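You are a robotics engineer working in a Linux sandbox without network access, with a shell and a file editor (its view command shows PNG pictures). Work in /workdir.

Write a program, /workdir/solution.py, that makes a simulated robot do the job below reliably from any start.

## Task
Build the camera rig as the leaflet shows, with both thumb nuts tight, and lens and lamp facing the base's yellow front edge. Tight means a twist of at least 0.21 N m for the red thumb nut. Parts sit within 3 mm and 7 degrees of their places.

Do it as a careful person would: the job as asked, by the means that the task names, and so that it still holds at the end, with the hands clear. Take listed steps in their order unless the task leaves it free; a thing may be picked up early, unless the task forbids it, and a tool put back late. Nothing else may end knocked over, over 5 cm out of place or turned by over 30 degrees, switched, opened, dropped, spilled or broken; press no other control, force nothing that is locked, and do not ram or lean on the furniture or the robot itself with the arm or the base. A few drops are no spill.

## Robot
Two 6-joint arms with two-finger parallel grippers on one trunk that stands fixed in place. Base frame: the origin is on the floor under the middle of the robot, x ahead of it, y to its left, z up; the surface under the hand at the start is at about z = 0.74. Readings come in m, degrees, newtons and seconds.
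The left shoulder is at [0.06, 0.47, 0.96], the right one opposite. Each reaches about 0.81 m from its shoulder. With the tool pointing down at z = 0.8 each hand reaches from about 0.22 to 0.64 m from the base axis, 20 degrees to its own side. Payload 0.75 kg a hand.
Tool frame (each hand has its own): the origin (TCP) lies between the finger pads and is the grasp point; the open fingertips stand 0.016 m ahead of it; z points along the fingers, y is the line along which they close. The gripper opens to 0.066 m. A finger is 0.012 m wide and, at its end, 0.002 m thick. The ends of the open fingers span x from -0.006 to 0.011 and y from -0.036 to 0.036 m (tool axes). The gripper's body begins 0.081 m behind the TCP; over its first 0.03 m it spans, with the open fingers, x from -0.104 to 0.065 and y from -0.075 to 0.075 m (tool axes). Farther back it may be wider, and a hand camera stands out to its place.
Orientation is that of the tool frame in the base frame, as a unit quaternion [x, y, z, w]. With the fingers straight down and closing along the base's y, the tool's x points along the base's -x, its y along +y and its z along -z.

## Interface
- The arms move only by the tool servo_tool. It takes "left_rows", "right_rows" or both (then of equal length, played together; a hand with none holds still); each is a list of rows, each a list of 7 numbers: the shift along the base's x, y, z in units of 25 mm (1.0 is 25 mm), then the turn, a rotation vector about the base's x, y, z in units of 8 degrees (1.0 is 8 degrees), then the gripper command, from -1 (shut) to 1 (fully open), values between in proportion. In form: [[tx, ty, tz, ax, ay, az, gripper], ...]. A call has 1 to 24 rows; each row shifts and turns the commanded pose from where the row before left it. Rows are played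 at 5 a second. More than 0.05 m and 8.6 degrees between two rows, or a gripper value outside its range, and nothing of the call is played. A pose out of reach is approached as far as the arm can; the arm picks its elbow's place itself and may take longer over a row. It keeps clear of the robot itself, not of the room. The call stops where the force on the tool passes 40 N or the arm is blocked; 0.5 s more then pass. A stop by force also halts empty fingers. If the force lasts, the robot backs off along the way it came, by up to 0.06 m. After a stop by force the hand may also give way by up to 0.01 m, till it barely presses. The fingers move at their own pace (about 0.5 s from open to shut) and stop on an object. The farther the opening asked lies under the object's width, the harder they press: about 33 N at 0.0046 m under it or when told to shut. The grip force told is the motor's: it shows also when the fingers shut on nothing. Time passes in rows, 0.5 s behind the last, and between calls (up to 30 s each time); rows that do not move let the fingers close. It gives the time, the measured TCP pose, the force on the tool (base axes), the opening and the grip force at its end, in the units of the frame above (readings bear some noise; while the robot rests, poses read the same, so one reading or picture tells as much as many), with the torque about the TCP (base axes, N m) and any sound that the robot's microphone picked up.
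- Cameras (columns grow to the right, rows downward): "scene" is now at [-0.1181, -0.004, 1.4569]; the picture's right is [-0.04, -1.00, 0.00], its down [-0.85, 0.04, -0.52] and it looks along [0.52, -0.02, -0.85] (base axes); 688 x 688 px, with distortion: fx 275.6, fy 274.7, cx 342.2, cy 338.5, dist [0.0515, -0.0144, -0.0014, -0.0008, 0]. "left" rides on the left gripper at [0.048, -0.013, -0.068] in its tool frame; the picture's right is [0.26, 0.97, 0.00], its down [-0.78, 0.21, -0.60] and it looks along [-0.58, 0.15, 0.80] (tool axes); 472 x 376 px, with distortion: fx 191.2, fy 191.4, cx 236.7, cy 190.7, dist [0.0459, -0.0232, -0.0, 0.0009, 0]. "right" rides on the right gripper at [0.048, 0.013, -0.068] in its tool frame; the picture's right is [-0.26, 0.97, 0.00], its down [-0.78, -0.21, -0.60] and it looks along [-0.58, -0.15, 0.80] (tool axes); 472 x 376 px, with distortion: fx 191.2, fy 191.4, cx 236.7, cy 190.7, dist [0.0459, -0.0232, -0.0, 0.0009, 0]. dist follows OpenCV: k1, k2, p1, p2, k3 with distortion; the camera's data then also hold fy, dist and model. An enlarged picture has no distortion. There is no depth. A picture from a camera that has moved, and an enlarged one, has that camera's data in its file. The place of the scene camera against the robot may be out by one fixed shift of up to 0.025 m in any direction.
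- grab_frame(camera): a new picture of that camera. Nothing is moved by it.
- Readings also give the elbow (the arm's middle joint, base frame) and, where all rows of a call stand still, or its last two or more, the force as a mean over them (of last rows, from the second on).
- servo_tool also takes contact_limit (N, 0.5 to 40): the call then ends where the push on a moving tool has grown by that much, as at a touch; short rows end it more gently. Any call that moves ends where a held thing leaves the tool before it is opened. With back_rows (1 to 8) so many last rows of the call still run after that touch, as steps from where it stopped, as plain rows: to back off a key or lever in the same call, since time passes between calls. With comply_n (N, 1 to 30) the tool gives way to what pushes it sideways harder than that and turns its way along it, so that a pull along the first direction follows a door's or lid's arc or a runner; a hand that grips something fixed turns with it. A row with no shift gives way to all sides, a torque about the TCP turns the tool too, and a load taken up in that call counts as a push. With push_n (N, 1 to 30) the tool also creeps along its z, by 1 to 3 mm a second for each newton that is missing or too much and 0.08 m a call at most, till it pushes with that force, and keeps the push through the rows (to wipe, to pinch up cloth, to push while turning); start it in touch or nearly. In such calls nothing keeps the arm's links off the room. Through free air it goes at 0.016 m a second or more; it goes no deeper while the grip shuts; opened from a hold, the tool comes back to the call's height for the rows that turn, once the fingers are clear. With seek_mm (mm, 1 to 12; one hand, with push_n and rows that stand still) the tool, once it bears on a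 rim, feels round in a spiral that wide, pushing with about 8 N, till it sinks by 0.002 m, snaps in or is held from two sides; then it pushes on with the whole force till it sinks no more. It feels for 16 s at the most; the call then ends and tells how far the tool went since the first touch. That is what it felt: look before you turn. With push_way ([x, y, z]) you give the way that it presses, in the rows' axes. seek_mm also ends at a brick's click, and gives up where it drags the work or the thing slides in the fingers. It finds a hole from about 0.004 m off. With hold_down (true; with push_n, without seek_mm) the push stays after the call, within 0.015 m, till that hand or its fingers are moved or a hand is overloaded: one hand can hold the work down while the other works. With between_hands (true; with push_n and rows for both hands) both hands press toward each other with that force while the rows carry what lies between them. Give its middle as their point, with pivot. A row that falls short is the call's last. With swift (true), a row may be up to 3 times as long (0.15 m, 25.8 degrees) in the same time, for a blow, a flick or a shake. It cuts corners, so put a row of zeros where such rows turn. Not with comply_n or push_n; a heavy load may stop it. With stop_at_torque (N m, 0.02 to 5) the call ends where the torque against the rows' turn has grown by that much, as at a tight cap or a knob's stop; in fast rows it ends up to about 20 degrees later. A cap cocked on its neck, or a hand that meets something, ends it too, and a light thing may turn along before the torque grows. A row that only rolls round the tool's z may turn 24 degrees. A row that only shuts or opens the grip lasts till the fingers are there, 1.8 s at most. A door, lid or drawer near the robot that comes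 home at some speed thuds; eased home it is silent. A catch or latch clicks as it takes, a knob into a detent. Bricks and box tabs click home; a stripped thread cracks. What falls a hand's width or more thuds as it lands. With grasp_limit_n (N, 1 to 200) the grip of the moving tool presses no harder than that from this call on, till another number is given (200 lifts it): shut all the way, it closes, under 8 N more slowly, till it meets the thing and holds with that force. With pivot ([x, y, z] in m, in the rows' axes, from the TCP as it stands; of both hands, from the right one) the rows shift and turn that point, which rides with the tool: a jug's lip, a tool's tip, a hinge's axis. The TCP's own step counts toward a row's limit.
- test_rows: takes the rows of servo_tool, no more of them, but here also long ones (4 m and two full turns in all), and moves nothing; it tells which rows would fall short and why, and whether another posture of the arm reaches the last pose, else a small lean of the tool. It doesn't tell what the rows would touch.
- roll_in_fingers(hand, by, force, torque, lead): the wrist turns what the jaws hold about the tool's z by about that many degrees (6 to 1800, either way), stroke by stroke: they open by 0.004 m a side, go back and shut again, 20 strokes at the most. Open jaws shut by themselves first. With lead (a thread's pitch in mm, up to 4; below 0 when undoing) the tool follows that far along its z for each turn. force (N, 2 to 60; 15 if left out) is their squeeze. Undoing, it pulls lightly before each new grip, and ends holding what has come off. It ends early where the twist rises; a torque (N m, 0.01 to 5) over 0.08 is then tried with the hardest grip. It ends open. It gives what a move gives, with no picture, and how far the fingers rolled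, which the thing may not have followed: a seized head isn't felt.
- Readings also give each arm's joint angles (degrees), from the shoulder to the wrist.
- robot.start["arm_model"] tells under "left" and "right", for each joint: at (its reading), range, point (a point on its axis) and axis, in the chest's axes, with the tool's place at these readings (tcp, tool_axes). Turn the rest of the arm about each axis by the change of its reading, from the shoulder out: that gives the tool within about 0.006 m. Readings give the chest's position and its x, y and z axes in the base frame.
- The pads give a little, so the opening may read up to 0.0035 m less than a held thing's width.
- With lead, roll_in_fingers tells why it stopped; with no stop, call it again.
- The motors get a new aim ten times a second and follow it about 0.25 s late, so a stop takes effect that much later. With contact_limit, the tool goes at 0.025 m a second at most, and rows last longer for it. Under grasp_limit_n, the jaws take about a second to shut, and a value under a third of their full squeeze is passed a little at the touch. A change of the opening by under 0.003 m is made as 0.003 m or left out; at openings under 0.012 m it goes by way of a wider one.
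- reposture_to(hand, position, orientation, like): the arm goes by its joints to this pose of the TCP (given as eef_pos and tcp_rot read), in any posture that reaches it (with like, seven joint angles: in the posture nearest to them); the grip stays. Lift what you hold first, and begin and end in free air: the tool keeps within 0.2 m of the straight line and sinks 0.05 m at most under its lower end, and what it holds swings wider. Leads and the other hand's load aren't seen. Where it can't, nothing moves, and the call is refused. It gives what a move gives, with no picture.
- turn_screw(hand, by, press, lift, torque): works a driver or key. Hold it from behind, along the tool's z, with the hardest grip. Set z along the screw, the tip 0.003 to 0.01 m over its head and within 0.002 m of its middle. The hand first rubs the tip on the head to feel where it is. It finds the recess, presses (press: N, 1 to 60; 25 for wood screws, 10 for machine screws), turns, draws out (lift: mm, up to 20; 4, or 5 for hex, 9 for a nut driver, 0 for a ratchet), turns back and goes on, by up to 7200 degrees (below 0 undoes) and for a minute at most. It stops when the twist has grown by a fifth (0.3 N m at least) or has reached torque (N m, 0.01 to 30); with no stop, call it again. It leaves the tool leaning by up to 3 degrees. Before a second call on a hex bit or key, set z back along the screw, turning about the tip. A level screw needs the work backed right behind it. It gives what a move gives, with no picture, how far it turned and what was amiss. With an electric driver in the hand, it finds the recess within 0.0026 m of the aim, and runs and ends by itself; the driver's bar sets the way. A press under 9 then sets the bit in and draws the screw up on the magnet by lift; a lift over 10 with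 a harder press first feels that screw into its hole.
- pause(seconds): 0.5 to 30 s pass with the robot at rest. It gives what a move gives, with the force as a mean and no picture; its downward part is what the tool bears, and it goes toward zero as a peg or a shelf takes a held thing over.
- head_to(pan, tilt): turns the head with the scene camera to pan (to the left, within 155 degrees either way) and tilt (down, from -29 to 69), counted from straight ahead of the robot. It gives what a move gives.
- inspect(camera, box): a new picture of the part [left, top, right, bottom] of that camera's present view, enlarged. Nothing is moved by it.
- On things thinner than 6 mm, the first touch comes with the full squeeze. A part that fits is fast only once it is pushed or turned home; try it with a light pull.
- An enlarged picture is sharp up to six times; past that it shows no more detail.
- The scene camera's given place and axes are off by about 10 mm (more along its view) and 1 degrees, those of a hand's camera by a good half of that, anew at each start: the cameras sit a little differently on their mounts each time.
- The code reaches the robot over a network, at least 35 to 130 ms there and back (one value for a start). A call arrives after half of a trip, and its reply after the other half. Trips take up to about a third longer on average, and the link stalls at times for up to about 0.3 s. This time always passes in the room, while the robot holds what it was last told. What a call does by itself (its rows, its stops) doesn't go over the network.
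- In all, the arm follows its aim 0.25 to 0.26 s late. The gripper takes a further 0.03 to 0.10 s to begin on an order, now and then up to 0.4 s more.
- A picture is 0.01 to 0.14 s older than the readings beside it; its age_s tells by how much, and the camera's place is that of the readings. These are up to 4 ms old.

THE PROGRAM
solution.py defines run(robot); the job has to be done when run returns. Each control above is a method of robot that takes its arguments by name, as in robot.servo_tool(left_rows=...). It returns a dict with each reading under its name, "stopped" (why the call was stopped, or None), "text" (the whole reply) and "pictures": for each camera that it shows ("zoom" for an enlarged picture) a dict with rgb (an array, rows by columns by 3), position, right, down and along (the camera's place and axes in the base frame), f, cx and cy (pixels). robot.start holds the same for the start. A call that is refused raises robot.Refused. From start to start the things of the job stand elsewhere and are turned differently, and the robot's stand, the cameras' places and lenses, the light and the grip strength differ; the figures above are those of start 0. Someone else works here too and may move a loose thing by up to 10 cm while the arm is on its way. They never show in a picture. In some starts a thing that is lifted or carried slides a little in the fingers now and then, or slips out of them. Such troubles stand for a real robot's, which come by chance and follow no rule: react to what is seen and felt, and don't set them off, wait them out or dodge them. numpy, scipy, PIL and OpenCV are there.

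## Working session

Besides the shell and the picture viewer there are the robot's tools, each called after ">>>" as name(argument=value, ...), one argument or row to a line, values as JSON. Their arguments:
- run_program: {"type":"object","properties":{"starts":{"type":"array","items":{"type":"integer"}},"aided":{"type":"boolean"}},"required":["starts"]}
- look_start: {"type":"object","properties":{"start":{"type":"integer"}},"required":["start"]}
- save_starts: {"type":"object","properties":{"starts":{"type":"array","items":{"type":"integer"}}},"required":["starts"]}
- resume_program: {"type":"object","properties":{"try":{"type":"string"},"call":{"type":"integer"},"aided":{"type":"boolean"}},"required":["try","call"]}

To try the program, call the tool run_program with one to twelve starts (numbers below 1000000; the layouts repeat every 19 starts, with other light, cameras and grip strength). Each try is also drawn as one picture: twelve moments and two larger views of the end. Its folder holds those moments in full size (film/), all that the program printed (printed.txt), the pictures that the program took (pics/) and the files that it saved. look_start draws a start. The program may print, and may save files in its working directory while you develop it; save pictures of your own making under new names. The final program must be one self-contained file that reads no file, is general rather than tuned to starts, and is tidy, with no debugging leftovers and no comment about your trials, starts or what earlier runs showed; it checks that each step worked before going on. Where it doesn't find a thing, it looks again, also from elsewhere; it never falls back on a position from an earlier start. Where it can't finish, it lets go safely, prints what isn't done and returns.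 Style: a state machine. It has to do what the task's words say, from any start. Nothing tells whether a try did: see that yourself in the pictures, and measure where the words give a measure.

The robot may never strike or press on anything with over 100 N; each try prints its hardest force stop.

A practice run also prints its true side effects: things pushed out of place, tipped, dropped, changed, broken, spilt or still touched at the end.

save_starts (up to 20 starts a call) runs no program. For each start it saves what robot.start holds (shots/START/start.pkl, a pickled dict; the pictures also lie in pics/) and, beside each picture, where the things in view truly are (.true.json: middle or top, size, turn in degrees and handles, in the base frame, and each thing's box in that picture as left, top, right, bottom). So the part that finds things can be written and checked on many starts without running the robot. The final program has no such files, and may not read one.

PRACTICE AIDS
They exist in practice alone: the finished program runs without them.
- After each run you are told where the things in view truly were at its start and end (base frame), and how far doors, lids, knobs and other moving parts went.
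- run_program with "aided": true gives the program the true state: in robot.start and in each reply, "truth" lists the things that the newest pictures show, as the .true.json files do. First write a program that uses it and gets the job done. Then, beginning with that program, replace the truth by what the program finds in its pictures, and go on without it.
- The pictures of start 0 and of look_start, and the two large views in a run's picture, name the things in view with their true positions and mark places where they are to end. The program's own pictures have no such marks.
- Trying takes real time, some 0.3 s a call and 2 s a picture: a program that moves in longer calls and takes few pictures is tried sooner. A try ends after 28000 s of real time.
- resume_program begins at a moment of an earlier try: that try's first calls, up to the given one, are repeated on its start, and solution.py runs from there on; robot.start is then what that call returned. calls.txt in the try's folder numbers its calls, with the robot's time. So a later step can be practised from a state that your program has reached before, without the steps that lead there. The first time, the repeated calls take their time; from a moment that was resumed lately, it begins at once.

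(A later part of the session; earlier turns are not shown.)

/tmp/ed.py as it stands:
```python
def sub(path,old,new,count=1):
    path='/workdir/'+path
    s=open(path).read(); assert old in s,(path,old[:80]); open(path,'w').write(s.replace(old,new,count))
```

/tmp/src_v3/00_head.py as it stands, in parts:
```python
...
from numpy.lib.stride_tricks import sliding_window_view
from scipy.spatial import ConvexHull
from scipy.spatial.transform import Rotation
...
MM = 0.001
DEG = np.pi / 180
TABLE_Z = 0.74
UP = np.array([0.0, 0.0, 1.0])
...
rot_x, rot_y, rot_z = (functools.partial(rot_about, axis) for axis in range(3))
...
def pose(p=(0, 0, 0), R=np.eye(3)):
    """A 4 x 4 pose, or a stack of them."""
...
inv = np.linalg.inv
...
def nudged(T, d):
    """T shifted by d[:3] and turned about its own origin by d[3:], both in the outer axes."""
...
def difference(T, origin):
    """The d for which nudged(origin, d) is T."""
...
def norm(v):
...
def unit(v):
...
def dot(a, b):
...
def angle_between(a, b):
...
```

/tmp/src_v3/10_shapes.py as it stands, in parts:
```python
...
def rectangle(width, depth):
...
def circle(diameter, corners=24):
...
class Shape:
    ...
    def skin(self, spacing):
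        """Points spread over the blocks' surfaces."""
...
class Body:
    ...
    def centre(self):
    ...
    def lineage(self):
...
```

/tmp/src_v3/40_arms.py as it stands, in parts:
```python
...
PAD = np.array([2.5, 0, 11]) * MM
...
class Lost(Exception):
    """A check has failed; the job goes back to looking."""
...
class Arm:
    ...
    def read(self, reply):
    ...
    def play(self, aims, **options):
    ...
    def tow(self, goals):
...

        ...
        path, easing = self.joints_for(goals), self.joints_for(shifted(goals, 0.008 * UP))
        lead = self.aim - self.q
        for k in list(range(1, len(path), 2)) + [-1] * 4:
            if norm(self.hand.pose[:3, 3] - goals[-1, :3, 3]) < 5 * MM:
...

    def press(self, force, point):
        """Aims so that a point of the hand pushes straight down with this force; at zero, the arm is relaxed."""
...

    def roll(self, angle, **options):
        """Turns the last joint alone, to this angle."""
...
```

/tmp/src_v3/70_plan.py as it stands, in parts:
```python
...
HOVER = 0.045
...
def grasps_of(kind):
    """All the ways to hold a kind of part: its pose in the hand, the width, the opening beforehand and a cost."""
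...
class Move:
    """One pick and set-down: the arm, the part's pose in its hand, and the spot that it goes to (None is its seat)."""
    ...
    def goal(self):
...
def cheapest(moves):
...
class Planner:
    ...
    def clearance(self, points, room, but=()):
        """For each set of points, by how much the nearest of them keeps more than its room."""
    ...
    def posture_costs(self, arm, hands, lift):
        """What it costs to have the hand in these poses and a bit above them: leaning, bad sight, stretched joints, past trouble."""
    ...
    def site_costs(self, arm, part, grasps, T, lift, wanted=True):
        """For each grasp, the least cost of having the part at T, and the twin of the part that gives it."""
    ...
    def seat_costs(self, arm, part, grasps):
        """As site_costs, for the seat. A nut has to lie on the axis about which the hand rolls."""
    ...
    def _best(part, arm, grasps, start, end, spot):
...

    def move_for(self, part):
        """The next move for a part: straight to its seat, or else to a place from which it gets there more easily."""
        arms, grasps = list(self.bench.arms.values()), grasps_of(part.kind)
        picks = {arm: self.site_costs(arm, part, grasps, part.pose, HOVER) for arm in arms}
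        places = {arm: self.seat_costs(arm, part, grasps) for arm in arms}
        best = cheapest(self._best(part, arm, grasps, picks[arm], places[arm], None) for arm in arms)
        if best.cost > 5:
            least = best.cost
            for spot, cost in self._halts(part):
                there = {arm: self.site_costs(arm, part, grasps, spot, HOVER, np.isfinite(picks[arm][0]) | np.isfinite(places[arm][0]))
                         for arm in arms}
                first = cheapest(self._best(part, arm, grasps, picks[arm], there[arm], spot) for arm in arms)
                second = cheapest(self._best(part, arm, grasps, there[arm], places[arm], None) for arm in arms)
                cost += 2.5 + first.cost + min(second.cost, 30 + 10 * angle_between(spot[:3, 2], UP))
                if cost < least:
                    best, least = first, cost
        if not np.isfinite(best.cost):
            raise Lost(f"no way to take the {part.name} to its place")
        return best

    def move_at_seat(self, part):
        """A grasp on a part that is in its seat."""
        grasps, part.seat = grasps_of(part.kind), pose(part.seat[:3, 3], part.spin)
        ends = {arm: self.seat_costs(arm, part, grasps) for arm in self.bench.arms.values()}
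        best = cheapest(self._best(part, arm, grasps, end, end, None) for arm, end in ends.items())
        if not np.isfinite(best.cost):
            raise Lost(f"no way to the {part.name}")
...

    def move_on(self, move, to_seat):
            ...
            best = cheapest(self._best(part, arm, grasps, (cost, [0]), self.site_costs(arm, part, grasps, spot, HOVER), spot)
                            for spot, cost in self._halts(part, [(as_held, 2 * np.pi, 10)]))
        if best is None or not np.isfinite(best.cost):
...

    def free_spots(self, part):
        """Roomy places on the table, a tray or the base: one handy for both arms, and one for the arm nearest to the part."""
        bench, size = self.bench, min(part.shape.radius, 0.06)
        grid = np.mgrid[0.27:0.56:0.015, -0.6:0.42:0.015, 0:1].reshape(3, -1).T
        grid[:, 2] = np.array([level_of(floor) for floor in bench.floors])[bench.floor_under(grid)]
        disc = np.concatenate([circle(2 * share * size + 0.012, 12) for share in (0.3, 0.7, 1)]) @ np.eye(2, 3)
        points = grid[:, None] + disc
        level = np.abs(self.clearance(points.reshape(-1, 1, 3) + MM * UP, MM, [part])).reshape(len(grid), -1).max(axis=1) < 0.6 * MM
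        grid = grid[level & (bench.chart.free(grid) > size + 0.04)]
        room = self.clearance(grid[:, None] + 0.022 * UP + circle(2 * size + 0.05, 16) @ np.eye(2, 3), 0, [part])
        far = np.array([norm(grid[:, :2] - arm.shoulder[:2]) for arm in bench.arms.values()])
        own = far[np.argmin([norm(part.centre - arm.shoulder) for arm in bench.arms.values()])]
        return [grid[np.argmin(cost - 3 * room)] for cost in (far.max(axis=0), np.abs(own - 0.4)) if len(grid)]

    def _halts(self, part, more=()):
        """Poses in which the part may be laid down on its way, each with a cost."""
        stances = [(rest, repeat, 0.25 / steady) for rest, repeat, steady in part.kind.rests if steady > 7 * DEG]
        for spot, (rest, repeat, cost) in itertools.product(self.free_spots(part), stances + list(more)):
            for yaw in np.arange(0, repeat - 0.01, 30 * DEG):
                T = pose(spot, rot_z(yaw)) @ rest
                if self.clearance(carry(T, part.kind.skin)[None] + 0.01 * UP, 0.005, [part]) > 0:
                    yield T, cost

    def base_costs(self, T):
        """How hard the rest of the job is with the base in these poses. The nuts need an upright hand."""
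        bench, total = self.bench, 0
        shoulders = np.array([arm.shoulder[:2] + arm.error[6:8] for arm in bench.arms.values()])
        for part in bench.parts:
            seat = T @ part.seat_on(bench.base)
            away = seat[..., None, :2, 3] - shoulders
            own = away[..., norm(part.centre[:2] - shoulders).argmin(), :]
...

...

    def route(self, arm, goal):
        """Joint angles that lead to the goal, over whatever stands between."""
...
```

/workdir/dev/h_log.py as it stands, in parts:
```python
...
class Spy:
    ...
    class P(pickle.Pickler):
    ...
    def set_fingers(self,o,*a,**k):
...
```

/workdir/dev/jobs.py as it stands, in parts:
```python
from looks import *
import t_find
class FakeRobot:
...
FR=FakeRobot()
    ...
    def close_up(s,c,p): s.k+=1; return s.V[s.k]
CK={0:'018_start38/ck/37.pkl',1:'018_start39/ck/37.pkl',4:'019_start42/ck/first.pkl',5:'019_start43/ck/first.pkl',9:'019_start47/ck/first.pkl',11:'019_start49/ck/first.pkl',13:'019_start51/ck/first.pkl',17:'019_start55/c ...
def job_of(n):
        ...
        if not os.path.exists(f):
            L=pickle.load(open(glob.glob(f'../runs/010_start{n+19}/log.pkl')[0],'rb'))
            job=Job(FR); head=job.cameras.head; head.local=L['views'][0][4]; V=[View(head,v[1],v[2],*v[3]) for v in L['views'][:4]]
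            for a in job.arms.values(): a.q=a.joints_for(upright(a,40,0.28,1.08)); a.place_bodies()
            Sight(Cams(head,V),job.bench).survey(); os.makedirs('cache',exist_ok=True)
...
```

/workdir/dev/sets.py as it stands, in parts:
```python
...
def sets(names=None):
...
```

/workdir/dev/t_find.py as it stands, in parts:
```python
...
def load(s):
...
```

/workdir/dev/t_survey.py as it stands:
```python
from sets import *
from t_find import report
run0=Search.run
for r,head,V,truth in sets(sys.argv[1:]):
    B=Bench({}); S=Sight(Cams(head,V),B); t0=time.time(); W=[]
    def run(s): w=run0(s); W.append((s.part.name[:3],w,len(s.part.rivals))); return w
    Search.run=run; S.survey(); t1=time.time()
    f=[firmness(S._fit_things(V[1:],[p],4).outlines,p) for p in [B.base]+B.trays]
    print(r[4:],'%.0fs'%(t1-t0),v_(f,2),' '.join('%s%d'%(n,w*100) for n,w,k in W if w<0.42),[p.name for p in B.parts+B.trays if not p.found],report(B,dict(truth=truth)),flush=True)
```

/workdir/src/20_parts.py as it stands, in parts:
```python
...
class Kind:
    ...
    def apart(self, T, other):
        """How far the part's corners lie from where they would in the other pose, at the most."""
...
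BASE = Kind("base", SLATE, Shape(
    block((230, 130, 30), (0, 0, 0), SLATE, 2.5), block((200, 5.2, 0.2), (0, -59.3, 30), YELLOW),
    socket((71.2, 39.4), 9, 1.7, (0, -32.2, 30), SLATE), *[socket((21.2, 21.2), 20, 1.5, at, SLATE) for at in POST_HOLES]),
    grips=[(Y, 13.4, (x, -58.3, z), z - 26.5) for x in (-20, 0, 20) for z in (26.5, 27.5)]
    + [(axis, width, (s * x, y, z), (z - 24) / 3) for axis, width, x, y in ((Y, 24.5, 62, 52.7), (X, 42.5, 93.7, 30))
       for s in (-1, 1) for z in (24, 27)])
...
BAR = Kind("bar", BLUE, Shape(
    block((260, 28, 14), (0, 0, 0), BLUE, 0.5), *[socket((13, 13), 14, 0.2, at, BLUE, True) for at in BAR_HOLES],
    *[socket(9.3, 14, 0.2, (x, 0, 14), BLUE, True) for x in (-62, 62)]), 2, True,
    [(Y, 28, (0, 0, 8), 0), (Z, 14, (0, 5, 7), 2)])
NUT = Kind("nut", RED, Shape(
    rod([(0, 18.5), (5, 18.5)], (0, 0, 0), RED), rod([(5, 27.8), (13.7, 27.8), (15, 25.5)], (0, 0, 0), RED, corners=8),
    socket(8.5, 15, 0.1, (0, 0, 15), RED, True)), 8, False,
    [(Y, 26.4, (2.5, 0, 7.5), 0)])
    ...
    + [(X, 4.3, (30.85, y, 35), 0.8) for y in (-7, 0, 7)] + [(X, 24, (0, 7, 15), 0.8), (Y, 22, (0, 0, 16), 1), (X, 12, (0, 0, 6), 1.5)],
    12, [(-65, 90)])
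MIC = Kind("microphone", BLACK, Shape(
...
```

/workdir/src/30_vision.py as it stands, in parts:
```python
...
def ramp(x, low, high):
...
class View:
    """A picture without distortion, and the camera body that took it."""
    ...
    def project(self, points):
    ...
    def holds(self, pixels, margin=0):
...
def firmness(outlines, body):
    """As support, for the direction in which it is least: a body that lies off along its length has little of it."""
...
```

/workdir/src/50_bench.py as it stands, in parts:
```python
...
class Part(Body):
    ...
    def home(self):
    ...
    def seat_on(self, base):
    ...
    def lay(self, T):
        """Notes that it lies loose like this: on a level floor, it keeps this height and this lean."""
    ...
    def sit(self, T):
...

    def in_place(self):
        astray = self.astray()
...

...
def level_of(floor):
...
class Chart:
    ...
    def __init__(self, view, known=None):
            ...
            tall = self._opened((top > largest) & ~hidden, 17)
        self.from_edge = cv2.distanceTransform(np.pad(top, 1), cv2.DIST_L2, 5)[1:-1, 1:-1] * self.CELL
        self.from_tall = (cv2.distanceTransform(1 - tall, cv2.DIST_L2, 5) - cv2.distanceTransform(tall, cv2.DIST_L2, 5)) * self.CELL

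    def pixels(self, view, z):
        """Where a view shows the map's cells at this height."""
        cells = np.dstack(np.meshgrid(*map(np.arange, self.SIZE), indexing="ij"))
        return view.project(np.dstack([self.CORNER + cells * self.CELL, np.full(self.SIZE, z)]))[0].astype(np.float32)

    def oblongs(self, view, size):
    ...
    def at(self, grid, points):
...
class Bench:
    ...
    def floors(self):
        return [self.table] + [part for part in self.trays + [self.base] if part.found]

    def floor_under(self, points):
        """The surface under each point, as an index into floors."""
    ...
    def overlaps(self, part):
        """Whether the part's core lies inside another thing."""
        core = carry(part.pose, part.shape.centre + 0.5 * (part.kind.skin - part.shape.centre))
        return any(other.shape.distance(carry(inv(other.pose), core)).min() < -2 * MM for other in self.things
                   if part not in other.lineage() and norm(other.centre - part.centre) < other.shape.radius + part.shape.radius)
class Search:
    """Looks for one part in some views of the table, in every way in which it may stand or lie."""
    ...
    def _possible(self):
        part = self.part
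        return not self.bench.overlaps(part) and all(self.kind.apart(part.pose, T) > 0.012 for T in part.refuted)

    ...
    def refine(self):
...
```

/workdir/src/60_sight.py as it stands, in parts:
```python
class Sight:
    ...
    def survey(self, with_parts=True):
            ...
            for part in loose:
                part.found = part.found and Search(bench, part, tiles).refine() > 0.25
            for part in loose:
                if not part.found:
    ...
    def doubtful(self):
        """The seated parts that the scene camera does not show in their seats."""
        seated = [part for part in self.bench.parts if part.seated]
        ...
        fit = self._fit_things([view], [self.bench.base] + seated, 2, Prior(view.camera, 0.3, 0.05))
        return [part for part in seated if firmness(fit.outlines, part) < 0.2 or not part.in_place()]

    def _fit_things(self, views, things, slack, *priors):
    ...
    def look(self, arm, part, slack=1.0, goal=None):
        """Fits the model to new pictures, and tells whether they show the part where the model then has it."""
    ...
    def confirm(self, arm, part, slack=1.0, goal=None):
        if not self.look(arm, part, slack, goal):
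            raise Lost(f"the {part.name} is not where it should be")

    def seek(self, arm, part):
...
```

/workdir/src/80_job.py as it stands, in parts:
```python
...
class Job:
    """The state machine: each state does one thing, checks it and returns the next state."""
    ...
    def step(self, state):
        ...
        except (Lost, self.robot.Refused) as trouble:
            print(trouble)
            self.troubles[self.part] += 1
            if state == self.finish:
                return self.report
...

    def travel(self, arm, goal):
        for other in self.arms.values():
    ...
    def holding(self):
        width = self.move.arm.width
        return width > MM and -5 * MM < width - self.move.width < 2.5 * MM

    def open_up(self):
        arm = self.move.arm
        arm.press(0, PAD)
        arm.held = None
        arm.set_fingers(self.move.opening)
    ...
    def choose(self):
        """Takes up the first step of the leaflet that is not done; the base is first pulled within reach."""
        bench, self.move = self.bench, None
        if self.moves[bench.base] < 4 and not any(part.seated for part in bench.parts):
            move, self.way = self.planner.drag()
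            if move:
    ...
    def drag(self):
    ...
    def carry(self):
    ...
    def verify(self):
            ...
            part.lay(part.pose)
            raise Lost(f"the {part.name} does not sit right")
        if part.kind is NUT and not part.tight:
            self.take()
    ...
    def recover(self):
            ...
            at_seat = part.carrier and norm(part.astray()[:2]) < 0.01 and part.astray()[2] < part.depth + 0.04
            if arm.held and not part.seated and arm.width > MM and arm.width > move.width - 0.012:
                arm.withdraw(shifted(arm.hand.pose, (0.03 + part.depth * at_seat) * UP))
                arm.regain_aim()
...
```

View /workdir/pics/a.png

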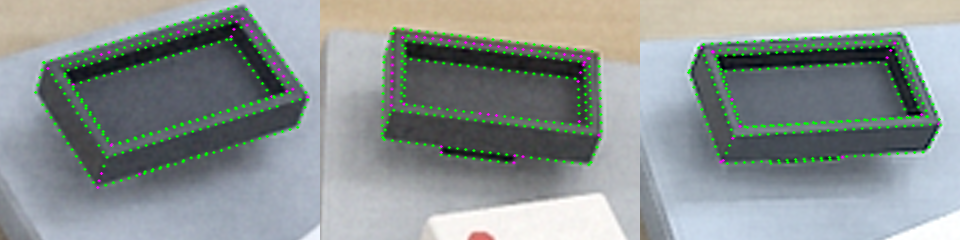

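```bash
cd /workdir; python3 - <<'E'
import sys; sys.path.insert(0,'/tmp')
from ed import sub
sub('src/50_bench.py','''0.5 * (part.kind.skin - part.shape.centre))
''','''0.5 * (part.kind.skin - part.shape.centre)) + 0.3 * part.kind.sunk * UP
''')
sub('src/20_parts.py','12, [(-65, 90)])','12, [(-65, 90.5)])')
E
cd dev; python3 t_survey.py | grep -E '!|\[.[a-z]'; cat > t_sim.py <<'E'
"""offline planning: drags with noise, then every move. usage: t_sim.py [-r seed] layouts"""
from jobs import *
args=sys.argv[1:]; seed=0; rand=False
if args and args[0] in('-r','-s'): rand=args[0]=='-r'; seed=int(args[1]); args=args[2:]
lean=lambda H:'%d%s'%(angle_between(H[:3,2],-UP)/DEG,'^' if H[2,0]>0.1 else '')
for n in map(int,args or range(19)):
    rng=np.random.default_rng(seed*100+n); job=job_of(n); B=job.bench; P=job.planner; t0=time.time()
    if rand:
        T=B.base.pose
        for _ in range(200):
            B.base.lay(pose(T[:3,3]+np.r_[rng.normal(0,0.025,2),0],rot_z(rng.uniform(0,6.28))))
            if P.clearance(carry(B.base.pose,BASE.skin[BASE.skin[:,2]>0.01])[None],0.008,[B.base])>0: break
        else: B.base.lay(T)
    f=lambda T:'%d,%d,%d'%(*(T[:2,3]*1000),np.arctan2(T[1,0],T[0,0])/DEG)
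    s='%d %s'%(n,f(B.base.pose)); bad=''
    try:
        while True:
            job.choose(); m=job.move
            if m is None: break
            p=m.part
            if p is B.base:
                d=difference(job.way[-1],job.way[0]); L=norm(d[:3])
                B.base.lay(nudged(job.way[-1],np.r_[rng.normal(0,0.003+0.05*L,2),0,0,0,rng.normal(0,2*DEG+0.2*abs(d[5]))])); s+=' %s%d>%s'%(m.arm.side[0].upper(),L*1000,f(B.base.pose))
                continue
            if p is B.parts[0]: s+=' c%.1f |'%P.base_costs(B.base.pose)
            if m.cost>1.5 or m.spot is not None: s+=' %s:%s%.1f(%s>%s)%s'%(p.name[:3],m.arm.side[0],m.cost,lean(m.grip),lean(m.goal@inv(m.hold)),'' if m.spot is None else 'via%d,%d,%d'%tuple(m.spot[:3,3]*100))
            if m.spot is None: p.sit(p.home); p.done=True
            else: p.lay(m.spot)
            if all(p.done for p in B.parts): break
    except Lost as e: bad=' LOST '+str(e)
    print(s,'' if all(p.done for p in B.parts) else 'FAIL'+bad,'%.0fs'%(time.time()-t0),flush=True)
E
rm -rf cache; python3 - <<'E'
import re
s=open('/workdir/dev/jobs.py').read()
s=s.replace(",17:'019_start55/ck/first.pkl'}","}").replace('''            L=pickle.load(open(glob.glob(f'../runs/010_start{n+19}/log.pkl')[0],'rb'))
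            job=Job(FR); head=job.cameras.head; head.local=L['views'][0][4]; V=[View(head,v[1],v[2],*v[3]) for v in L['views'][:4]]
''','''            r,head,V,truth=next(sets.sets(['start%d'%(55 if n==17 else n+19)])); L=dict(truth=truth); job=Job(FR)
''').replace('import t_find','import sets')
open('/workdir/dev/jobs.py','w').write(s)
E
python3 jobs.py | grep -v '\[\]'; (python3 t_sim.py 0 1 2 3 4 5 6 7 8 > /tmp/s1.txt & python3 t_sim.py 9 10 11 12 13 14 15 16 17 18 > /tmp/s2.txt; wait); cat /tmp/s1.txt /tmp/s2.txt | cut -c1-330
```

```text
0 434,-20,161 R65>373,-3,153 c8.9 | nut:l0.3(0>0)via31,16,75 nut:r3.4(29^>29^)via26,-9,74 lam:l0.9(14^>25)via31,-15,74 mic:r0.3(15>15)via46,-51,75 mic:r2.2(30^>60) fil:l1.7(44>45)  42s
1 472,-96,-14 R106>375,-54,-2 R16>373,-67,-10 c6.4 | nut:l0.3(0>0)via34,7,75 nut:l0.3(0>0)via34,7,75 nut:l0.3(0>0)via34,7,75 nut:l0.3(0>0)via34,7,75 nut:l0.3(0>0)via34,7,75 nut:l0.3(0>0)via34,7,75 nut:l0.3(0>0)via34,7,75 nut:l0.3(0>0)via34,7,75 nut:l0.3(0>0)via34,7,75 nut:l0.3(0>0)via34,7,75 nut:l0.3(0>0)via34,7,75 nut:l0.3(0>0)
2 514,-8,-93 R189>328,13,-98 c3.3 | nut:l0.7(0>0)via28,-4,77 cra:r3.4(31>15)via49,0,75 cra:r6.4(45>90) mic:r2.2(30^>60)  20s
3 543,16,-161 L127>435,-14,-102 L46>386,-9,-96 c4.6 | nut:l0.3(0>0)via43,32,76 nut:l0.3(0>0)via43,32,76 nut:l0.3(0>0)via43,32,76 nut:l0.3(0>0)via43,32,76 nut:l0.3(0>0)via43,32,76 nut:l0.3(0>0)via43,32,76 nut:l0.3(0>0)via43,32,76 nut:l0.3(0>0)via43,32,76 nut:l0.3(0>0)via43,32,76 nut:l0.3(0>0)via43,32,76 nut:l0.3(0>0)via43,32,76 n
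4 506,-2,-174 L118>382,7,-102 R49>362,41,-103 L17>342,47,-100 c1.6 | cra:r2.2(61>0)via45,-55,74  21s
5 428,-66,-2 R59>370,-47,-32 R23>368,-18,-40 c5.3 | nut:l0.4(0>0)via28,0,77  13s
6 448,-89,-106 R136>328,-34,-104 R29>318,-2,-98 c3.7 | nut:l0.7(15>15)via37,22,75 nut:l0.3(0>0)via37,22,75 nut:l0.3(0>0)via37,22,75 nut:l0.3(0>0)via37,22,75 nut:l0.3(0>0)via37,22,75 nut:l0.3(0>0)via37,22,75 nut:l0.3(0>0)via37,22,75 nut:l0.3(0>0)via37,22,75 nut:l0.3(0>0)via37,22,75 nut:l0.3(0>0)via37,22,75 nut:l0.3(0>0)via37,22,7
7 512,-39,-97 R189>323,-30,-93 c4.3 | nut:l0.4(0>0)via28,2,77 cra:r2.2(28>28)via45,-55,74 cra:r2.3(61>0)  21s
8 461,-7,-71 L137>312,15,-87 L29>314,34,-85 c2.0 | cra:r1.8(0>28)via45,-50,74 cra:r2.5(61>0) mic:r3.3(0>90)  20s
9 431,-39,-118 L96>339,5,-113 c3.2 | nut:l0.5(0>0)via26,-6,77  16s
10 456,-150,-12 R77>377,-126,-52 R5>372,-125,-49 c11.7 | pos:l0.8(29>30)via49,7,75 pos:r1.8(44>45) bar:l3.3(29^>30^) nut:l0.3(0>0)via43,32,74 nut:l0.3(0>0)via43,32,74 nut:l0.3(0>0)via43,32,74 nut:l0.3(0>0)via43,32,74 nut:l0.3(0>0)via43,32,74 nut:l0.3(0>0)via43,32,74 nut:l0.3(0>0)via43,32,74 nut:l0.3(0>0)via43,32,74 nut:l0.3(0>0)
11 463,33,163 L102>386,112,-160 c3.3 | bat:r3.0(45>45) cra:r4.9(28>90) mic:r3.2(0>90)  13s
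12 482,1,-96 L179>314,79,-90 L9>307,84,-93 c1.6 | cra:r4.4(54>54)via45,-50,74 mic:r2.6(15^>75)  17s
13 461,-56,-140 R96>387,-41,177 R37>378,1,156 L9>382,-7,156 L10>379,2,148 c8.7 | bat:r0.2(15>15)via32,1,79 c8.2 | nut:l1.0(0>0)via26,-7,74 lam:l0.8(14^>25)via31,-15,74 cra:r2.4(61>0) fil:l1.5(44>45)  26s
14 455,-148,-91 R86>394,-100,-61 R37>342,-96,-69 L178>359,87,-74 c2.9 | FAIL LOST no way to take the nut to its place 6s
15 514,-13,135 L149>349,-33,167 L100>344,71,-169 c2.7 | bat:r2.9(45>45)  13s
16 512,-77,-80 R187>318,-49,-88 c4.9 | nut:l0.4(0>0)via28,1,77 cra:r2.9(31>31)via45,-55,74 cra:r2.3(61>0)  20s
17 434,-116,-66 R147>319,-37,-96 c4.2 | nut:l0.3(0>0)via28,2,77 mic:r2.4(15^>75)  13s
18 573,-91,-16 R141>429,-129,-41 R16>423,-104,-43 R6>417,-97,-42 R57>420,-47,-59 c23.0 | pos:l1.5(30>30) nut:l0.4(0>0)via34,1,77 cra:r3.4(61>0) mic:r2.3(30^>60)  12s
```

```bash
cd /workdir; python3 - <<'E'
import sys; sys.path.insert(0,'/tmp')
from ed import sub
s=open('/workdir/src/70_plan.py').read()
a=s.index('    def base_costs'); b=s.index('    def route')
s=s[:a]+s[b:]
s+='''

class Haul:
    """Plans the straight pulls that bring the heavy base within reach. Here a place of the base is (x, y, yaw)."""

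    CORNER, CELL, SIZE = np.array([0.2, -0.35, 0]), np.array([0.01, 0.01, 5 * DEG]), (50, 70, 72)
    GONE = 0.01 * np.arange(24)

    def __init__(self, planner):
        self.planner, self.bench = planner, planner.bench
        self.shoulders = np.array([arm.shoulder[:2] + arm.error[6:8] for arm in self.bench.arms.values()])
        T = self.poses(self.CORNER + np.moveaxis(np.indices(self.SIZE), 0, -1) * self.CELL)
        self.room = np.tile(self._room(T[:, :, :36]), 2)
        self.costs = ndimage.gaussian_filter(self.hardship(T), 0.7, mode=("nearest", "nearest", "wrap"))

    @staticmethod
    def poses(places):
        return pose(places * [1, 1, 0] + TABLE_Z * UP, rot_z(places[..., 2]))

    def _room(self, T):
        """How far the base's rim stays from other things and from the table's edge."""
        chart, corners = self.bench.chart, np.c_[rectangle(*2 * BASE.shape.high[:2]), np.zeros(4)]
        cells = chart.points(TABLE_Z + 0.012)
        free = (self.planner.clearance(cells[:, :, None], 0, [self.bench.base]) > 2 * MM) & (chart.from_edge > 0)
        rim = np.linspace(corners, np.roll(corners, 1, axis=0), 10, endpoint=False).reshape(-1, 3)
        return chart.at(chart.distances(free), T[..., None, :3, 3] + rim @ np.swapaxes(T[..., :3, :3], -1, -2)).min(axis=-1)

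    def _at(self, table, places):
        cells = np.moveaxis(np.round((places - self.CORNER) / self.CELL).astype(int), -1, 0)
        return table.ravel()[np.ravel_multi_index(cells, self.SIZE, mode=("clip", "clip", "wrap"))]

    def hardship(self, T):
        """How hard the rest of the job is with the base in these poses. The nuts need an upright hand."""
        total = 0
        for part in self.bench.parts:
            seat = T @ part.seat_on(self.bench.base)
            away = seat[..., None, :2, 3] - self.shoulders
            own = away[..., norm(part.centre[:2] - self.shoulders).argmin(), :]
            total = total + (np.maximum(norm(own) - 0.52, 0) / 0.14) ** 2
            if part.kind is BAR:
                total = total + 6 * ramp(norm(own) - 0.1 * dot(unit(own), seat[..., :2, 0]) ** 2, 0.54, 0.575)
            if part.kind is NUT:
                total = total + 1.5 * ramp(norm(own), 0.55, 0.57) + (np.maximum(norm(away).min(axis=-1) - 0.545, 0) / 0.008) ** 2
        return total

    def _pulls(self, places, point):
        """From each place, in each direction: the places on the way when this point of the base is pulled, and their costs.

        The base swings about the fingers as a trailer does; pushed, it swerves.
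        """
        ways = rot_z(np.arange(24) * 15 * DEG)[:, :, 0]
        turns = [np.zeros(len(ways))]
        for step in np.diff(self.GONE):
            turns.append(turns[-1] + step * np.cross(rot_z(turns[-1]) @ point, ways)[:, 2] / (point @ point + 0.085 ** 2))
        turns = np.transpose(turns)
        steps = point + self.GONE[:, None] * ways[:, None] - rot_z(turns) @ point + turns[..., None] * UP
        paths = places[:, None, None] + steps @ np.swapaxes(rot_z(places[:, 2]), 1, 2)[:, None]
        room = self._at(self.room, paths)
        scrape = np.where(room < np.minimum(room[..., :1] - 4 * MM, 4 * MM), np.inf, 0.15 * ramp(room, 0.016, 0))
        costs = 0.8 + (2 + 5 * ramp(-ways @ unit(point), 0, 1)[:, None]) * self.GONE + turns ** 2
        return paths, costs + np.cumsum(scrape, axis=-1)

    def _outlook(self, places, points):
        """The least that the job may cost from each place, with one more pull or without."""
        least = self._at(self.costs, places)
        for point in points:
            paths, costs = self._pulls(places, point)
            held = paths[..., :2] + (rot_z(paths[..., 2]) @ point)[..., :2]
            far = np.min([np.maximum(norm(held - shoulder), norm(held[..., :1, :] - shoulder)) for shoulder in self.shoulders], axis=0)
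            least = np.minimum(least, (costs + self._at(self.costs, paths) + 0.5 + 5 * ramp(far, 0.55, 0.65)).min(axis=(1, 2)))
        return least

    def plan(self):
        """A grip on the base and the poses through which to pull it; None where it is best left as it is."""
        planner, base, grasps = self.planner, self.bench.base, grasps_of(BASE)
        held = (inv(grasps.holds) @ np.r_[PAD, 1])[:, :3].round(4) * [1, 1, 0]
        points, place = np.unique(held, axis=0), np.r_[base.pose[:2, 3], np.arctan2(base.pose[1, 0], base.pose[0, 0])]
        best, least = (None, None), self.hardship(base.pose)
        for point in points:
            paths, costs = (result[0] for result in self._pulls(place[None], point))
            T, ends = self.poses(paths), np.isfinite(costs) & (self.GONE > 0.015) & (np.arange(len(self.GONE)) % 2 == 0)
            costs[ends] += self._outlook(paths[ends], points)
            for arm in self.bench.arms.values():
                start = grasps.costs + planner.site_costs(arm, base, grasps, base.pose, 0, np.all(held == point, axis=1))[0]
                index = start.argmin()
                strain = np.maximum.accumulate(planner.posture_costs(arm, T @ inv(grasps.holds[index]), 0), axis=1)
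                total = np.where(ends, costs + 0.5 * (start[index] + strain), np.inf)
                way, length = np.unravel_index(total.argmin(), total.shape)
                if total[way, length] < least:
                    best, least = (Move(base, arm, grasps, index), T[way, :length + 1]), total[way, length]
        return best
'''
open('/workdir/src/70_plan.py','w').write(s)
sub('src/00_head.py','from scipy.spatial import ConvexHull','from scipy import ndimage\nfrom scipy.spatial import ConvexHull')
sub('src/50_bench.py','''        self.from_edge = cv2.distanceTransform(np.pad(top, 1), cv2.DIST_L2, 5)[1:-1, 1:-1] * self.CELL
        self.from_tall = (cv2.distanceTransform(1 - tall, cv2.DIST_L2, 5) - cv2.distanceTransform(tall, cv2.DIST_L2, 5)) * self.CELL
''','''        self.from_edge, self.from_tall = self.distances(top), self.distances(1 - tall)
''')
sub('src/50_bench.py','''    def pixels(self, view, z):
        """Where a view shows the map's cells at this height."""
        cells = np.dstack(np.meshgrid(*map(np.arange, self.SIZE), indexing="ij"))
        return view.project(np.dstack([self.CORNER + cells * self.CELL, np.full(self.SIZE, z)]))[0].astype(np.float32)
''','''    def points(self, z):
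        return np.dstack([self.CORNER + np.dstack(np.indices(self.SIZE)) * self.CELL, np.full(self.SIZE, z)])

    def pixels(self, view, z):
        return view.project(self.points(z))[0].astype(np.float32)

    def distances(self, inside):
        """How far each cell lies within an area; below zero outside it."""
        return (ndimage.distance_transform_edt(inside) - ndimage.distance_transform_edt(inside == 0)) * self.CELL
''')
sub('src/80_job.py','''self.moves[bench.base] < 4 and''','''self.moves[bench.base] < 6 and''')
sub('src/80_job.py','''self.planner.drag()''','''Haul(self.planner).plan()''')

# handover spots
s=open('/workdir/src/70_plan.py').read()
a=s.index('    def move_for'); b=s.index('    def move_at_seat')
s=s[:a]+'''    def move_for(self, part):
        """The next move for a part: straight to its seat, or else to a place from which it gets there more easily."""
        arms, grasps = list(self.bench.arms.values()), grasps_of(part.kind)
        picks = {arm: self.site_costs(arm, part, grasps, part.pose, HOVER) for arm in arms}
        places = {arm: self.seat_costs(arm, part, grasps) for arm in arms}
        if all(np.isinf(costs).all() for costs, _ in places.values()):
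            raise Lost(f"the seat of the {part.name} is out of reach")
        best = cheapest(self._best(part, arm, grasps, picks[arm], places[arm], None) for arm in arms)
        least, lean = best.cost, angle_between(part.pose[:3, 2], UP)
        for count, point in enumerate(self.free_spots(part)):
            if least < 5 + 1.5 * count:
                break
            for spot, cost in self._halts(part, point):
                there = {arm: self.site_costs(arm, part, grasps, spot, HOVER, np.isfinite(picks[arm][0]) | np.isfinite(places[arm][0]))
                         for arm in arms}
                first = cheapest(self._best(part, arm, grasps, picks[arm], there[arm], spot) for arm in arms)
                second = cheapest(self._best(part, arm, grasps, there[arm], places[arm], None) for arm in arms)
                stepping_stone = 30 + 10 * (angle_between(spot[:3, 2], UP) - lean) + 20 * norm(point - part.home[:3, 3])
                cost += 2.5 + first.cost + min(second.cost, max(stepping_stone, 15))
                if cost < least:
                    best, least = first, cost
        if not np.isfinite(best.cost):
            raise Lost(f"no way to take the {part.name} to its place")
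        return best

'''+s[b:]
a=s.index('    def free_spots'); b=s.index('    def route')
s=s[:a]+'''    def free_spots(self, part):
        """Roomy places on the table, a tray or the base: by turns one that is handy for both arms, and one for the nearer arm."""
        bench, size = self.bench, min(part.shape.radius, 0.06)
        grid = np.mgrid[0.22:0.58:0.01, -0.6:0.42:0.01, 0:1].reshape(3, -1).T
        grid[:, 2] = np.array([level_of(floor) for floor in bench.floors])[bench.floor_under(grid)]
        disc = np.concatenate([circle(2 * share * size + 0.004, 12) for share in (0.3, 0.7, 1)]) @ np.eye(2, 3)
        points = grid[:, None] + disc
        level = np.abs(self.clearance(points.reshape(-1, 1, 3) + MM * UP, MM, [part])).reshape(len(grid), -1).max(axis=1) < 0.6 * MM
        grid = grid[level & (bench.chart.free(grid) > size + 0.03)]
        around = np.concatenate([circle(2 * size + more, 16) for more in (0.03, 0.07, 0.11)]) @ np.eye(2, 3)
        crowded = np.mean(self.clearance((grid[:, None] + 0.022 * UP + around)[:, :, None], 0, [part]) < 8 * MM, axis=1)
        far = np.array([norm(grid[:, :2] - arm.shoulder[:2] - arm.error[6:8]) for arm in bench.arms.values()])
        own = far[np.argmin([norm(part.centre - arm.shoulder) for arm in bench.arms.values()])]
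        costs = np.array([far.max(axis=0), np.abs(own - 0.4)]) + 0.15 * crowded
        for turn in (0, 1, 0, 0, 1, 0, 0, 0):
            if np.isfinite(costs).any():
                point = grid[costs[turn].argmin()]
                costs[:, norm(grid - point) < 0.05] = np.inf
                yield point

    def _halts(self, part, point, more=()):
        """Poses in which the part may be laid down at a point, each with a cost."""
        stances = [(rest, repeat, 0.25 / steady) for rest, repeat, steady in part.kind.rests if steady > 7 * DEG]
        for rest, repeat, cost in stances + list(more):
            for yaw in np.arange(0, repeat - 0.01, 30 * DEG):
                T = pose(point, rot_z(yaw)) @ rest
                if self.clearance(carry(T, part.kind.skin)[None] + 0.01 * UP, 0.005, [part]) > 0:
                    yield T, cost

'''+s[b:]
s=s.replace('''                            for spot, cost in self._halts(part, [(as_held, 2 * np.pi, 10)]))''','''                            for point in itertools.islice(self.free_spots(part), 3)
                            for spot, cost in self._halts(part, point, [(as_held, 2 * np.pi, 10)]))''')
open('/workdir/src/70_plan.py','w').write(s)
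E
cd dev; sed -i 's/P.base_costs(B.base.pose)/Haul(P).hardship(B.base.pose)/' t_sim.py; rm -rf cache; sed -i 's/^CK=.*/CK={}/; s/55 if n==17 else n+19/{0:38,4:42,5:43,9:47,11:49,13:51,17:55}.get(n,n+19)/' jobs.py; python3 jobs.py | grep -v '\[\]'; cat > sim.sh <<'E'
#!/bin/sh
cd /workdir/dev; (python3 t_sim.py $1 $2 0 1 2 3 4 5 6 7 8 > /tmp/s1.txt 2>&1 & python3 t_sim.py $1 $2 9 10 11 12 13 14 15 16 17 18 > /tmp/s2.txt 2>&1; wait); cat /tmp/s1.txt /tmp/s2.txt | cut -c1-300
E
chmod +x sim.sh; ./sim.sh
```

```text
0 431,-21,161 R97>337,-4,155 c5.2 | nut:l0.3(0>0)via26,7,77 lam:l3.0(30^>30^) mic:r0.3(15>15)via45,-53,75 mic:r2.2(30^>60) fil:l1.5(44>45)  38s
1 458,-84,-15 R72>395,-109,-28 R58>340,-69,-21 c3.6 | nut:l0.3(0>0)via32,6,75 nut:l0.3(0>0)via32,6,75 nut:l0.3(0>0)via32,6,75 nut:l0.3(0>0)via32,6,75 nut:l0.3(0>0)via32,6,75 nut:l0.3(0>0)via32,6,75 nut:l0.3(0>0)via32,6,75 nut:l0.3(0>0)via32,6,75 nut:l0.3(0>0)via32,6,75 nut:l0.3(0>0)via32,6,75 nut:l0
2 514,-8,-93 R220>297,-3,-93 c2.2 | nut:l0.3(0>0)via25,6,77 cra:r2.2(28>28)via45,-51,74 cra:r2.2(61>0) mic:r2.2(30^>60)  23s
3 543,16,-161 L77>481,-9,-131 L55>432,20,-122 L57>365,1,-105 c2.8 | nut:l0.3(0>0)via33,6,77 nut:r0.9(14>14)via36,-10,77 nut:r0.7(14>14)via46,-52,74 cra:r2.5(48>48)via47,-47,74 mic:r2.3(30^>60)  29s
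4 504,3,-175 L140>366,52,-129 c1.6 | cra:r2.3(61>0)via31,-11,74  19s
5 439,-69,-2 R54>410,-27,-13 L119>349,82,-15 c3.5 | cra:r0.0(0>0)via30,-4,74 cam:r2.1(14^>15^)  21s
6 448,-89,-106 R18>435,-79,-109 R152>284,-36,-81 c3.1 | nut:l1.0(15>15)via41,0,74 cra:r6.9(51>90)  28s
7 512,-39,-97 R200>314,-9,-98 c2.6 | nut:l0.6(0>0)via25,-6,77 cra:r2.2(28>28)via43,-56,74 cra:r2.3(61>0)  23s
8 461,-7,-71 L175>277,38,-95 c0.4 | cra:r1.9(15>43)via46,-52,74 cra:r2.2(61>0) mic:r3.3(0>90)  23s
9 430,-41,-118 L132>298,9,-109 c1.4 |  17s
10 456,-150,-12 R18>441,-168,-17 R98>370,-103,-22 R13>366,-89,-27 c4.3 | nut:l0.5(0>0)via26,-7,77  18s
11 459,33,163 L112>360,97,-149 c1.6 | cra:r5.2(28>90) mic:r3.1(0>90)  18s
12 482,1,-96 L178>312,69,-102 c1.6 | cra:r4.4(54>54)via43,-52,74 mic:r2.6(15^>75)  20s
13 458,-56,-140 R90>381,-82,-169 R19>369,-61,-167 L117>352,51,-179 L14>340,58,-174 c2.1 | bat:r1.6(30>30) cra:r2.3(61>0)  21s
14 455,-148,-91 R38>429,-129,-101 R11>424,-120,-90 R19>405,-123,-89 R39>362,-99,-90 R59>311,-56,-93 c3.4 | nut:l0.3(0>0)via27,1,77 cra:r2.0(28>28)via44,-26,74 cra:r2.8(61>0)  28s
15 514,-13,135 L124>376,-21,161 L91>324,60,-176 c1.5 | bat:r0.2(14>15)via27,3,79 c0.7 |  22s
16 512,-77,-80 R199>305,-45,-75 c3.2 | nut:l1.0(15>15)via42,0,74 nut:l1.4(15>15)via42,0,74 nut:l1.4(15>15)via42,0,74 nut:l1.4(15>15)via42,0,74 nut:l1.4(15>15)via42,0,74 nut:l1.4(15>15)via42,0,74 nut:l1.4(15>15)via42,0,74 nut:l1.4(15>15)via42,0,74 nut:l1.4(15>15)via42,0,74 nut:l1.4(15>15)via42,0,74 n
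17 434,-116,-66 R168>298,-31,-96 c2.7 | nut:l0.6(0>0)via25,2,77 mic:r2.4(15^>75)  17s
18 573,-91,-16 R142>437,-159,42 R42>405,-116,64 R66>354,-68,90 c7.1 | nut:l0.5(0>0)via38,0,77 lam:l0.8(29>10^)via43,12,76 cra:r2.9(61>0) mic:r2.3(30^>60) fil:l1.8(44>45)  23s
```

```bash
cd /workdir; python3 - <<'E'
import sys; sys.path.insert(0,'/tmp')
from ed import sub
sub('src/70_plan.py','''        least, lean = best.cost, angle_between(part.pose[:3, 2], UP)
''','''        least = best.cost
''')
sub('src/70_plan.py','''                stepping_stone = 30 + 10 * (angle_between(spot[:3, 2], UP) - lean) + 20 * norm(point - part.home[:3, 3])
                cost += 2.5 + first.cost + min(second.cost, max(stepping_stone, 15))
''','''                gain = part.remoteness(part.pose) - part.remoteness(spot)
                cost += 2.5 + first.cost + min(second.cost, 60 - gain if gain > 2 else np.inf)
''')
sub('src/50_bench.py','''    def in_place(self):''','''    def remoteness(self, T):
        """A rough measure of how much is left to do from this pose: to right the part, and to bring it near."""
        return 10 * angle_between((T @ self.kind.twins)[:, :3, 2], UP).min() + 20 * norm(T[:3, 3] - self.home[:3, 3])

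    def in_place(self):''')
sub('src/70_plan.py','''        bench, size = self.bench, min(part.shape.radius, 0.06)
''','''        bench, size = self.bench, min(part.shape.radius, 0.06)
        if part.kind is NUT and bench.bar.seated:
            yield from carry(bench.bar.pose, np.array([(x, 0, 14) for x in (-28, 28, -92, 92)]) * MM)
''')
sub('src/70_plan.py','''for the nearer arm."""''','''for the nearer arm.

        A nut is handed over on the bar, since the bar keeps the hands from the places round it.
        """''')
sub('src/70_plan.py','''            if least < 5 + 1.5 * count:''','''            if least < 4 + count:''')
sub('src/70_plan.py','''(costs + self._at(self.costs, paths) + 0.5 + 5 * ramp(far, 0.55, 0.65))''','''(costs + 1.1 * self._at(self.costs, paths) + 1 + 5 * ramp(far, 0.55, 0.65))''')
sub('src/50_bench.py','''for part in self.trays + [self.base] if part.found]''','''for part in self.trays + [self.base] if part.found] + [self.bar] * self.bar.seated''')
E
cd dev; ./sim.sh
```

```text
0 431,-21,161 R97>337,-4,155 c5.2 | nut:l0.5(14>15)via35,-4,84 lam:l3.0(30^>30^) mic:r0.3(15>15)via45,-53,75 mic:r2.2(30^>60) fil:l1.5(44>45)  39s
1 458,-84,-15 R72>395,-109,-28 R58>340,-69,-21 c3.6 | nut:l0.4(14>15)via32,-3,84  17s
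2 514,-8,-93 R220>297,-3,-93 c2.2 | nut:l0.1(0>0)via32,2,84 cra:r2.2(28>28)via45,-51,74 cra:r2.2(61>0) mic:r2.2(30^>60)  26s
3 543,16,-161 L77>481,-9,-131 L55>432,20,-122 L57>365,1,-105 c2.8 | nut:l0.4(14>15)via38,-3,84 cra:r2.5(48>48)via47,-47,74 mic:r2.3(30^>60)  26s
4 504,3,-175 L140>366,52,-129 c1.6 | cra:r2.3(61>0)via47,-55,74  23s
5 439,-69,-2 R95>347,-35,-48 c3.6 | nut:l0.3(0>0)via35,0,84  15s
6 448,-89,-106 R18>435,-79,-109 R152>284,-36,-81 c3.1 | nut:l0.2(0>0)via30,0,84 cra:r6.9(51>90)  26s
7 512,-39,-97 R200>314,-9,-98 c2.6 | nut:l0.2(0>0)via34,1,84 cra:r2.2(28>28)via43,-56,74 cra:r2.3(61>0)  26s
8 461,-7,-71 L175>277,38,-95 c0.4 | cra:r1.9(15>43)via46,-52,74 cra:r2.2(61>0) mic:r3.3(0>90)  28s
9 430,-41,-118 L132>298,9,-109 c1.4 |  17s
10 456,-150,-12 R18>441,-168,-17 R98>370,-103,-22 R13>366,-89,-27 c4.3 | nut:l0.4(15>15)via35,-5,84  17s
11 459,33,163 L112>360,97,-149 c1.6 | cra:r5.2(28>90) mic:r3.1(0>90)  22s
12 482,1,-96 L178>312,69,-102 c1.6 | cra:r4.4(54>54)via43,-52,74 mic:r2.6(15^>75)  25s
13 458,-56,-140 R90>381,-82,-169 R19>369,-61,-167 L117>352,51,-179 L14>340,58,-174 c2.1 | bat:r1.6(30>30) cra:r2.3(61>0)  20s
14 455,-148,-91 R110>381,-81,-56 R32>343,-62,-42 c3.3 | nut:l0.2(0>0)via34,-2,84 cra:r2.0(28>28)via44,-28,74 cra:r2.8(61>0)  26s
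15 514,-13,135 L124>376,-21,161 L91>324,60,-176 c1.5 | bat:r0.2(14>15)via27,3,79 c0.7 |  22s
16 512,-77,-80 R199>305,-45,-75 c3.2 | nut:l0.2(0>0)via32,-1,84 cra:r2.8(31>31)via44,-56,74 cra:r2.3(61>0)  24s
17 434,-116,-66 R168>298,-31,-96 c2.7 | nut:l0.4(15>15)via33,0,84 mic:r2.4(15^>75)  15s
18 573,-91,-16 R142>437,-159,42 R42>405,-116,64 R66>354,-68,90 c7.1 | nut:l0.6(15>15)via32,-9,84 lam:l0.8(29>10^)via43,12,76 cra:r2.9(61>0) mic:r2.3(30^>60) fil:l1.8(44>45)  22s
```

```bash
cd /workdir; grep -A22 "pick windscreen" runs/017_start26/out.txt | grep grip; python3 - <<'E'
import sys; sys.path.insert(0,'/tmp')
from ed import sub
s=open('/workdir/src/40_arms.py').read()
a=s.index('        lead = self.aim - self.q\n'); b=s.index('    def press')
s=s[:a]+'''        lead, end = self.aim - self.q, goals[-1, :3, 3]
        way = unit(end - goals[0, :3, 3])
        for k in list(range(1, len(path), 2)) + [-1] * 4:
            if (end - self.hand.pose[:3, 3]) @ way < 4 * MM:
                break
            try:
                self.play(np.linspace(self.aim, easing[k] + lead, 6)[1:])
            except Stopped:
                return
            lead = np.clip(lead + 0.6 * (path[k] - self.q), -6 * DEG, 6 * DEG)

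'''+s[b:]
open('/workdir/src/40_arms.py','w').write(s)
sub('src/50_bench.py','''all(self.kind.apart(part.pose, T) > 0.012 for T in part.refuted)''','''not part.ruled_out()''')
sub('src/50_bench.py','''    def remoteness(self, T):''','''    def ruled_out(self):
        """Whether a hand's camera has twice failed to show the part in this pose."""
        return sum(self.kind.apart(self.pose, T) < 0.01 for T in self.refuted) > 1

    def remoteness(self, T):''')
sub('src/60_sight.py','''                part.found = part.found and Search(bench, part, tiles).refine() > 0.25
''','''                part.found = part.found and not part.ruled_out() and Search(bench, part, tiles).refine() > 0.25
''')
sub('src/60_sight.py','''        if not self.look(arm, part, slack, goal):
''','''        if not self.look(arm, part, slack, goal):
            part.refuted += [part.pose] * (part.parent is None)
''')
sub('src/60_sight.py','''        """The seated parts that the scene camera does not show in their seats."""''','''        """The seated parts that the scene camera does not show in their seats; a part that it does show vouches for its carriers."""''')
sub('src/60_sight.py','''        return [part for part in seated if firmness(fit.outlines, part) < 0.2 or not part.in_place()]
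''','''        shown = [part for part in seated if firmness(fit.outlines, part) > 0.2 and part.in_place()]
        return [part for part in seated if not any(part in other.lineage() for other in shown)]
''')
sub('src/80_job.py','''            print(trouble)
            self.troubles[self.part] += 1
''','''            self.note(trouble)
''')
sub('src/80_job.py','''    def travel(self, arm, goal):''','''    def note(self, trouble):
        print(trouble)
        self.troubles[self.part] += 1

    def travel(self, arm, goal):''')
sub('src/80_job.py','''            raise Lost(f"the {part.name} does not sit right")
''','''            self.note(f"the {part.name} does not sit right")
            return self.choose
''')
sub('src/80_job.py','''        part = self.part
        best, place''','''        part, self.part.refuted = self.part, []
        best, place''')
E
grep -n "set_fingers" src/*.py; ./build.sh dev/h_log.py
```

```text
   grip 30.4 10N
src/40_arms.py:293:    def set_fingers(self, opening, **options):
src/45_cameras.py:55:            arm.set_fingers(opening)
src/80_job.py:110:        move.arm.set_fingers(move.width - 4 * MM if move.part.kind is WINDSCREEN else 0)
src/80_job.py:122:        arm.set_fingers(self.move.opening)
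src/80_job.py:412:                arm.set_fingers(arm.width + 0.01)
2425 solution.py
```

```bash
cd /workdir; python3 - <<'E'
import sys; sys.path.insert(0,'/tmp')
from ed import sub
sub('src/80_job.py','''        width = self.move.arm.width
        return width > MM and -5 * MM < width - self.move.width < 2.5 * MM
''','''        arm = self.move.arm
        return arm.width > arm.opening + MM and -5 * MM < arm.width - self.move.width < 2.5 * MM
''')
sub('src/80_job.py','''            if arm.held and not part.seated and arm.width > MM and arm.width > move.width - 0.012:
''','''            arm.set_fingers(arm.opening)
            if arm.held and not part.seated and arm.width > max(arm.opening + MM, move.width - 0.012):
''')
E
./build.sh dev/h_log.py
```

```text
2426 solution.py
```

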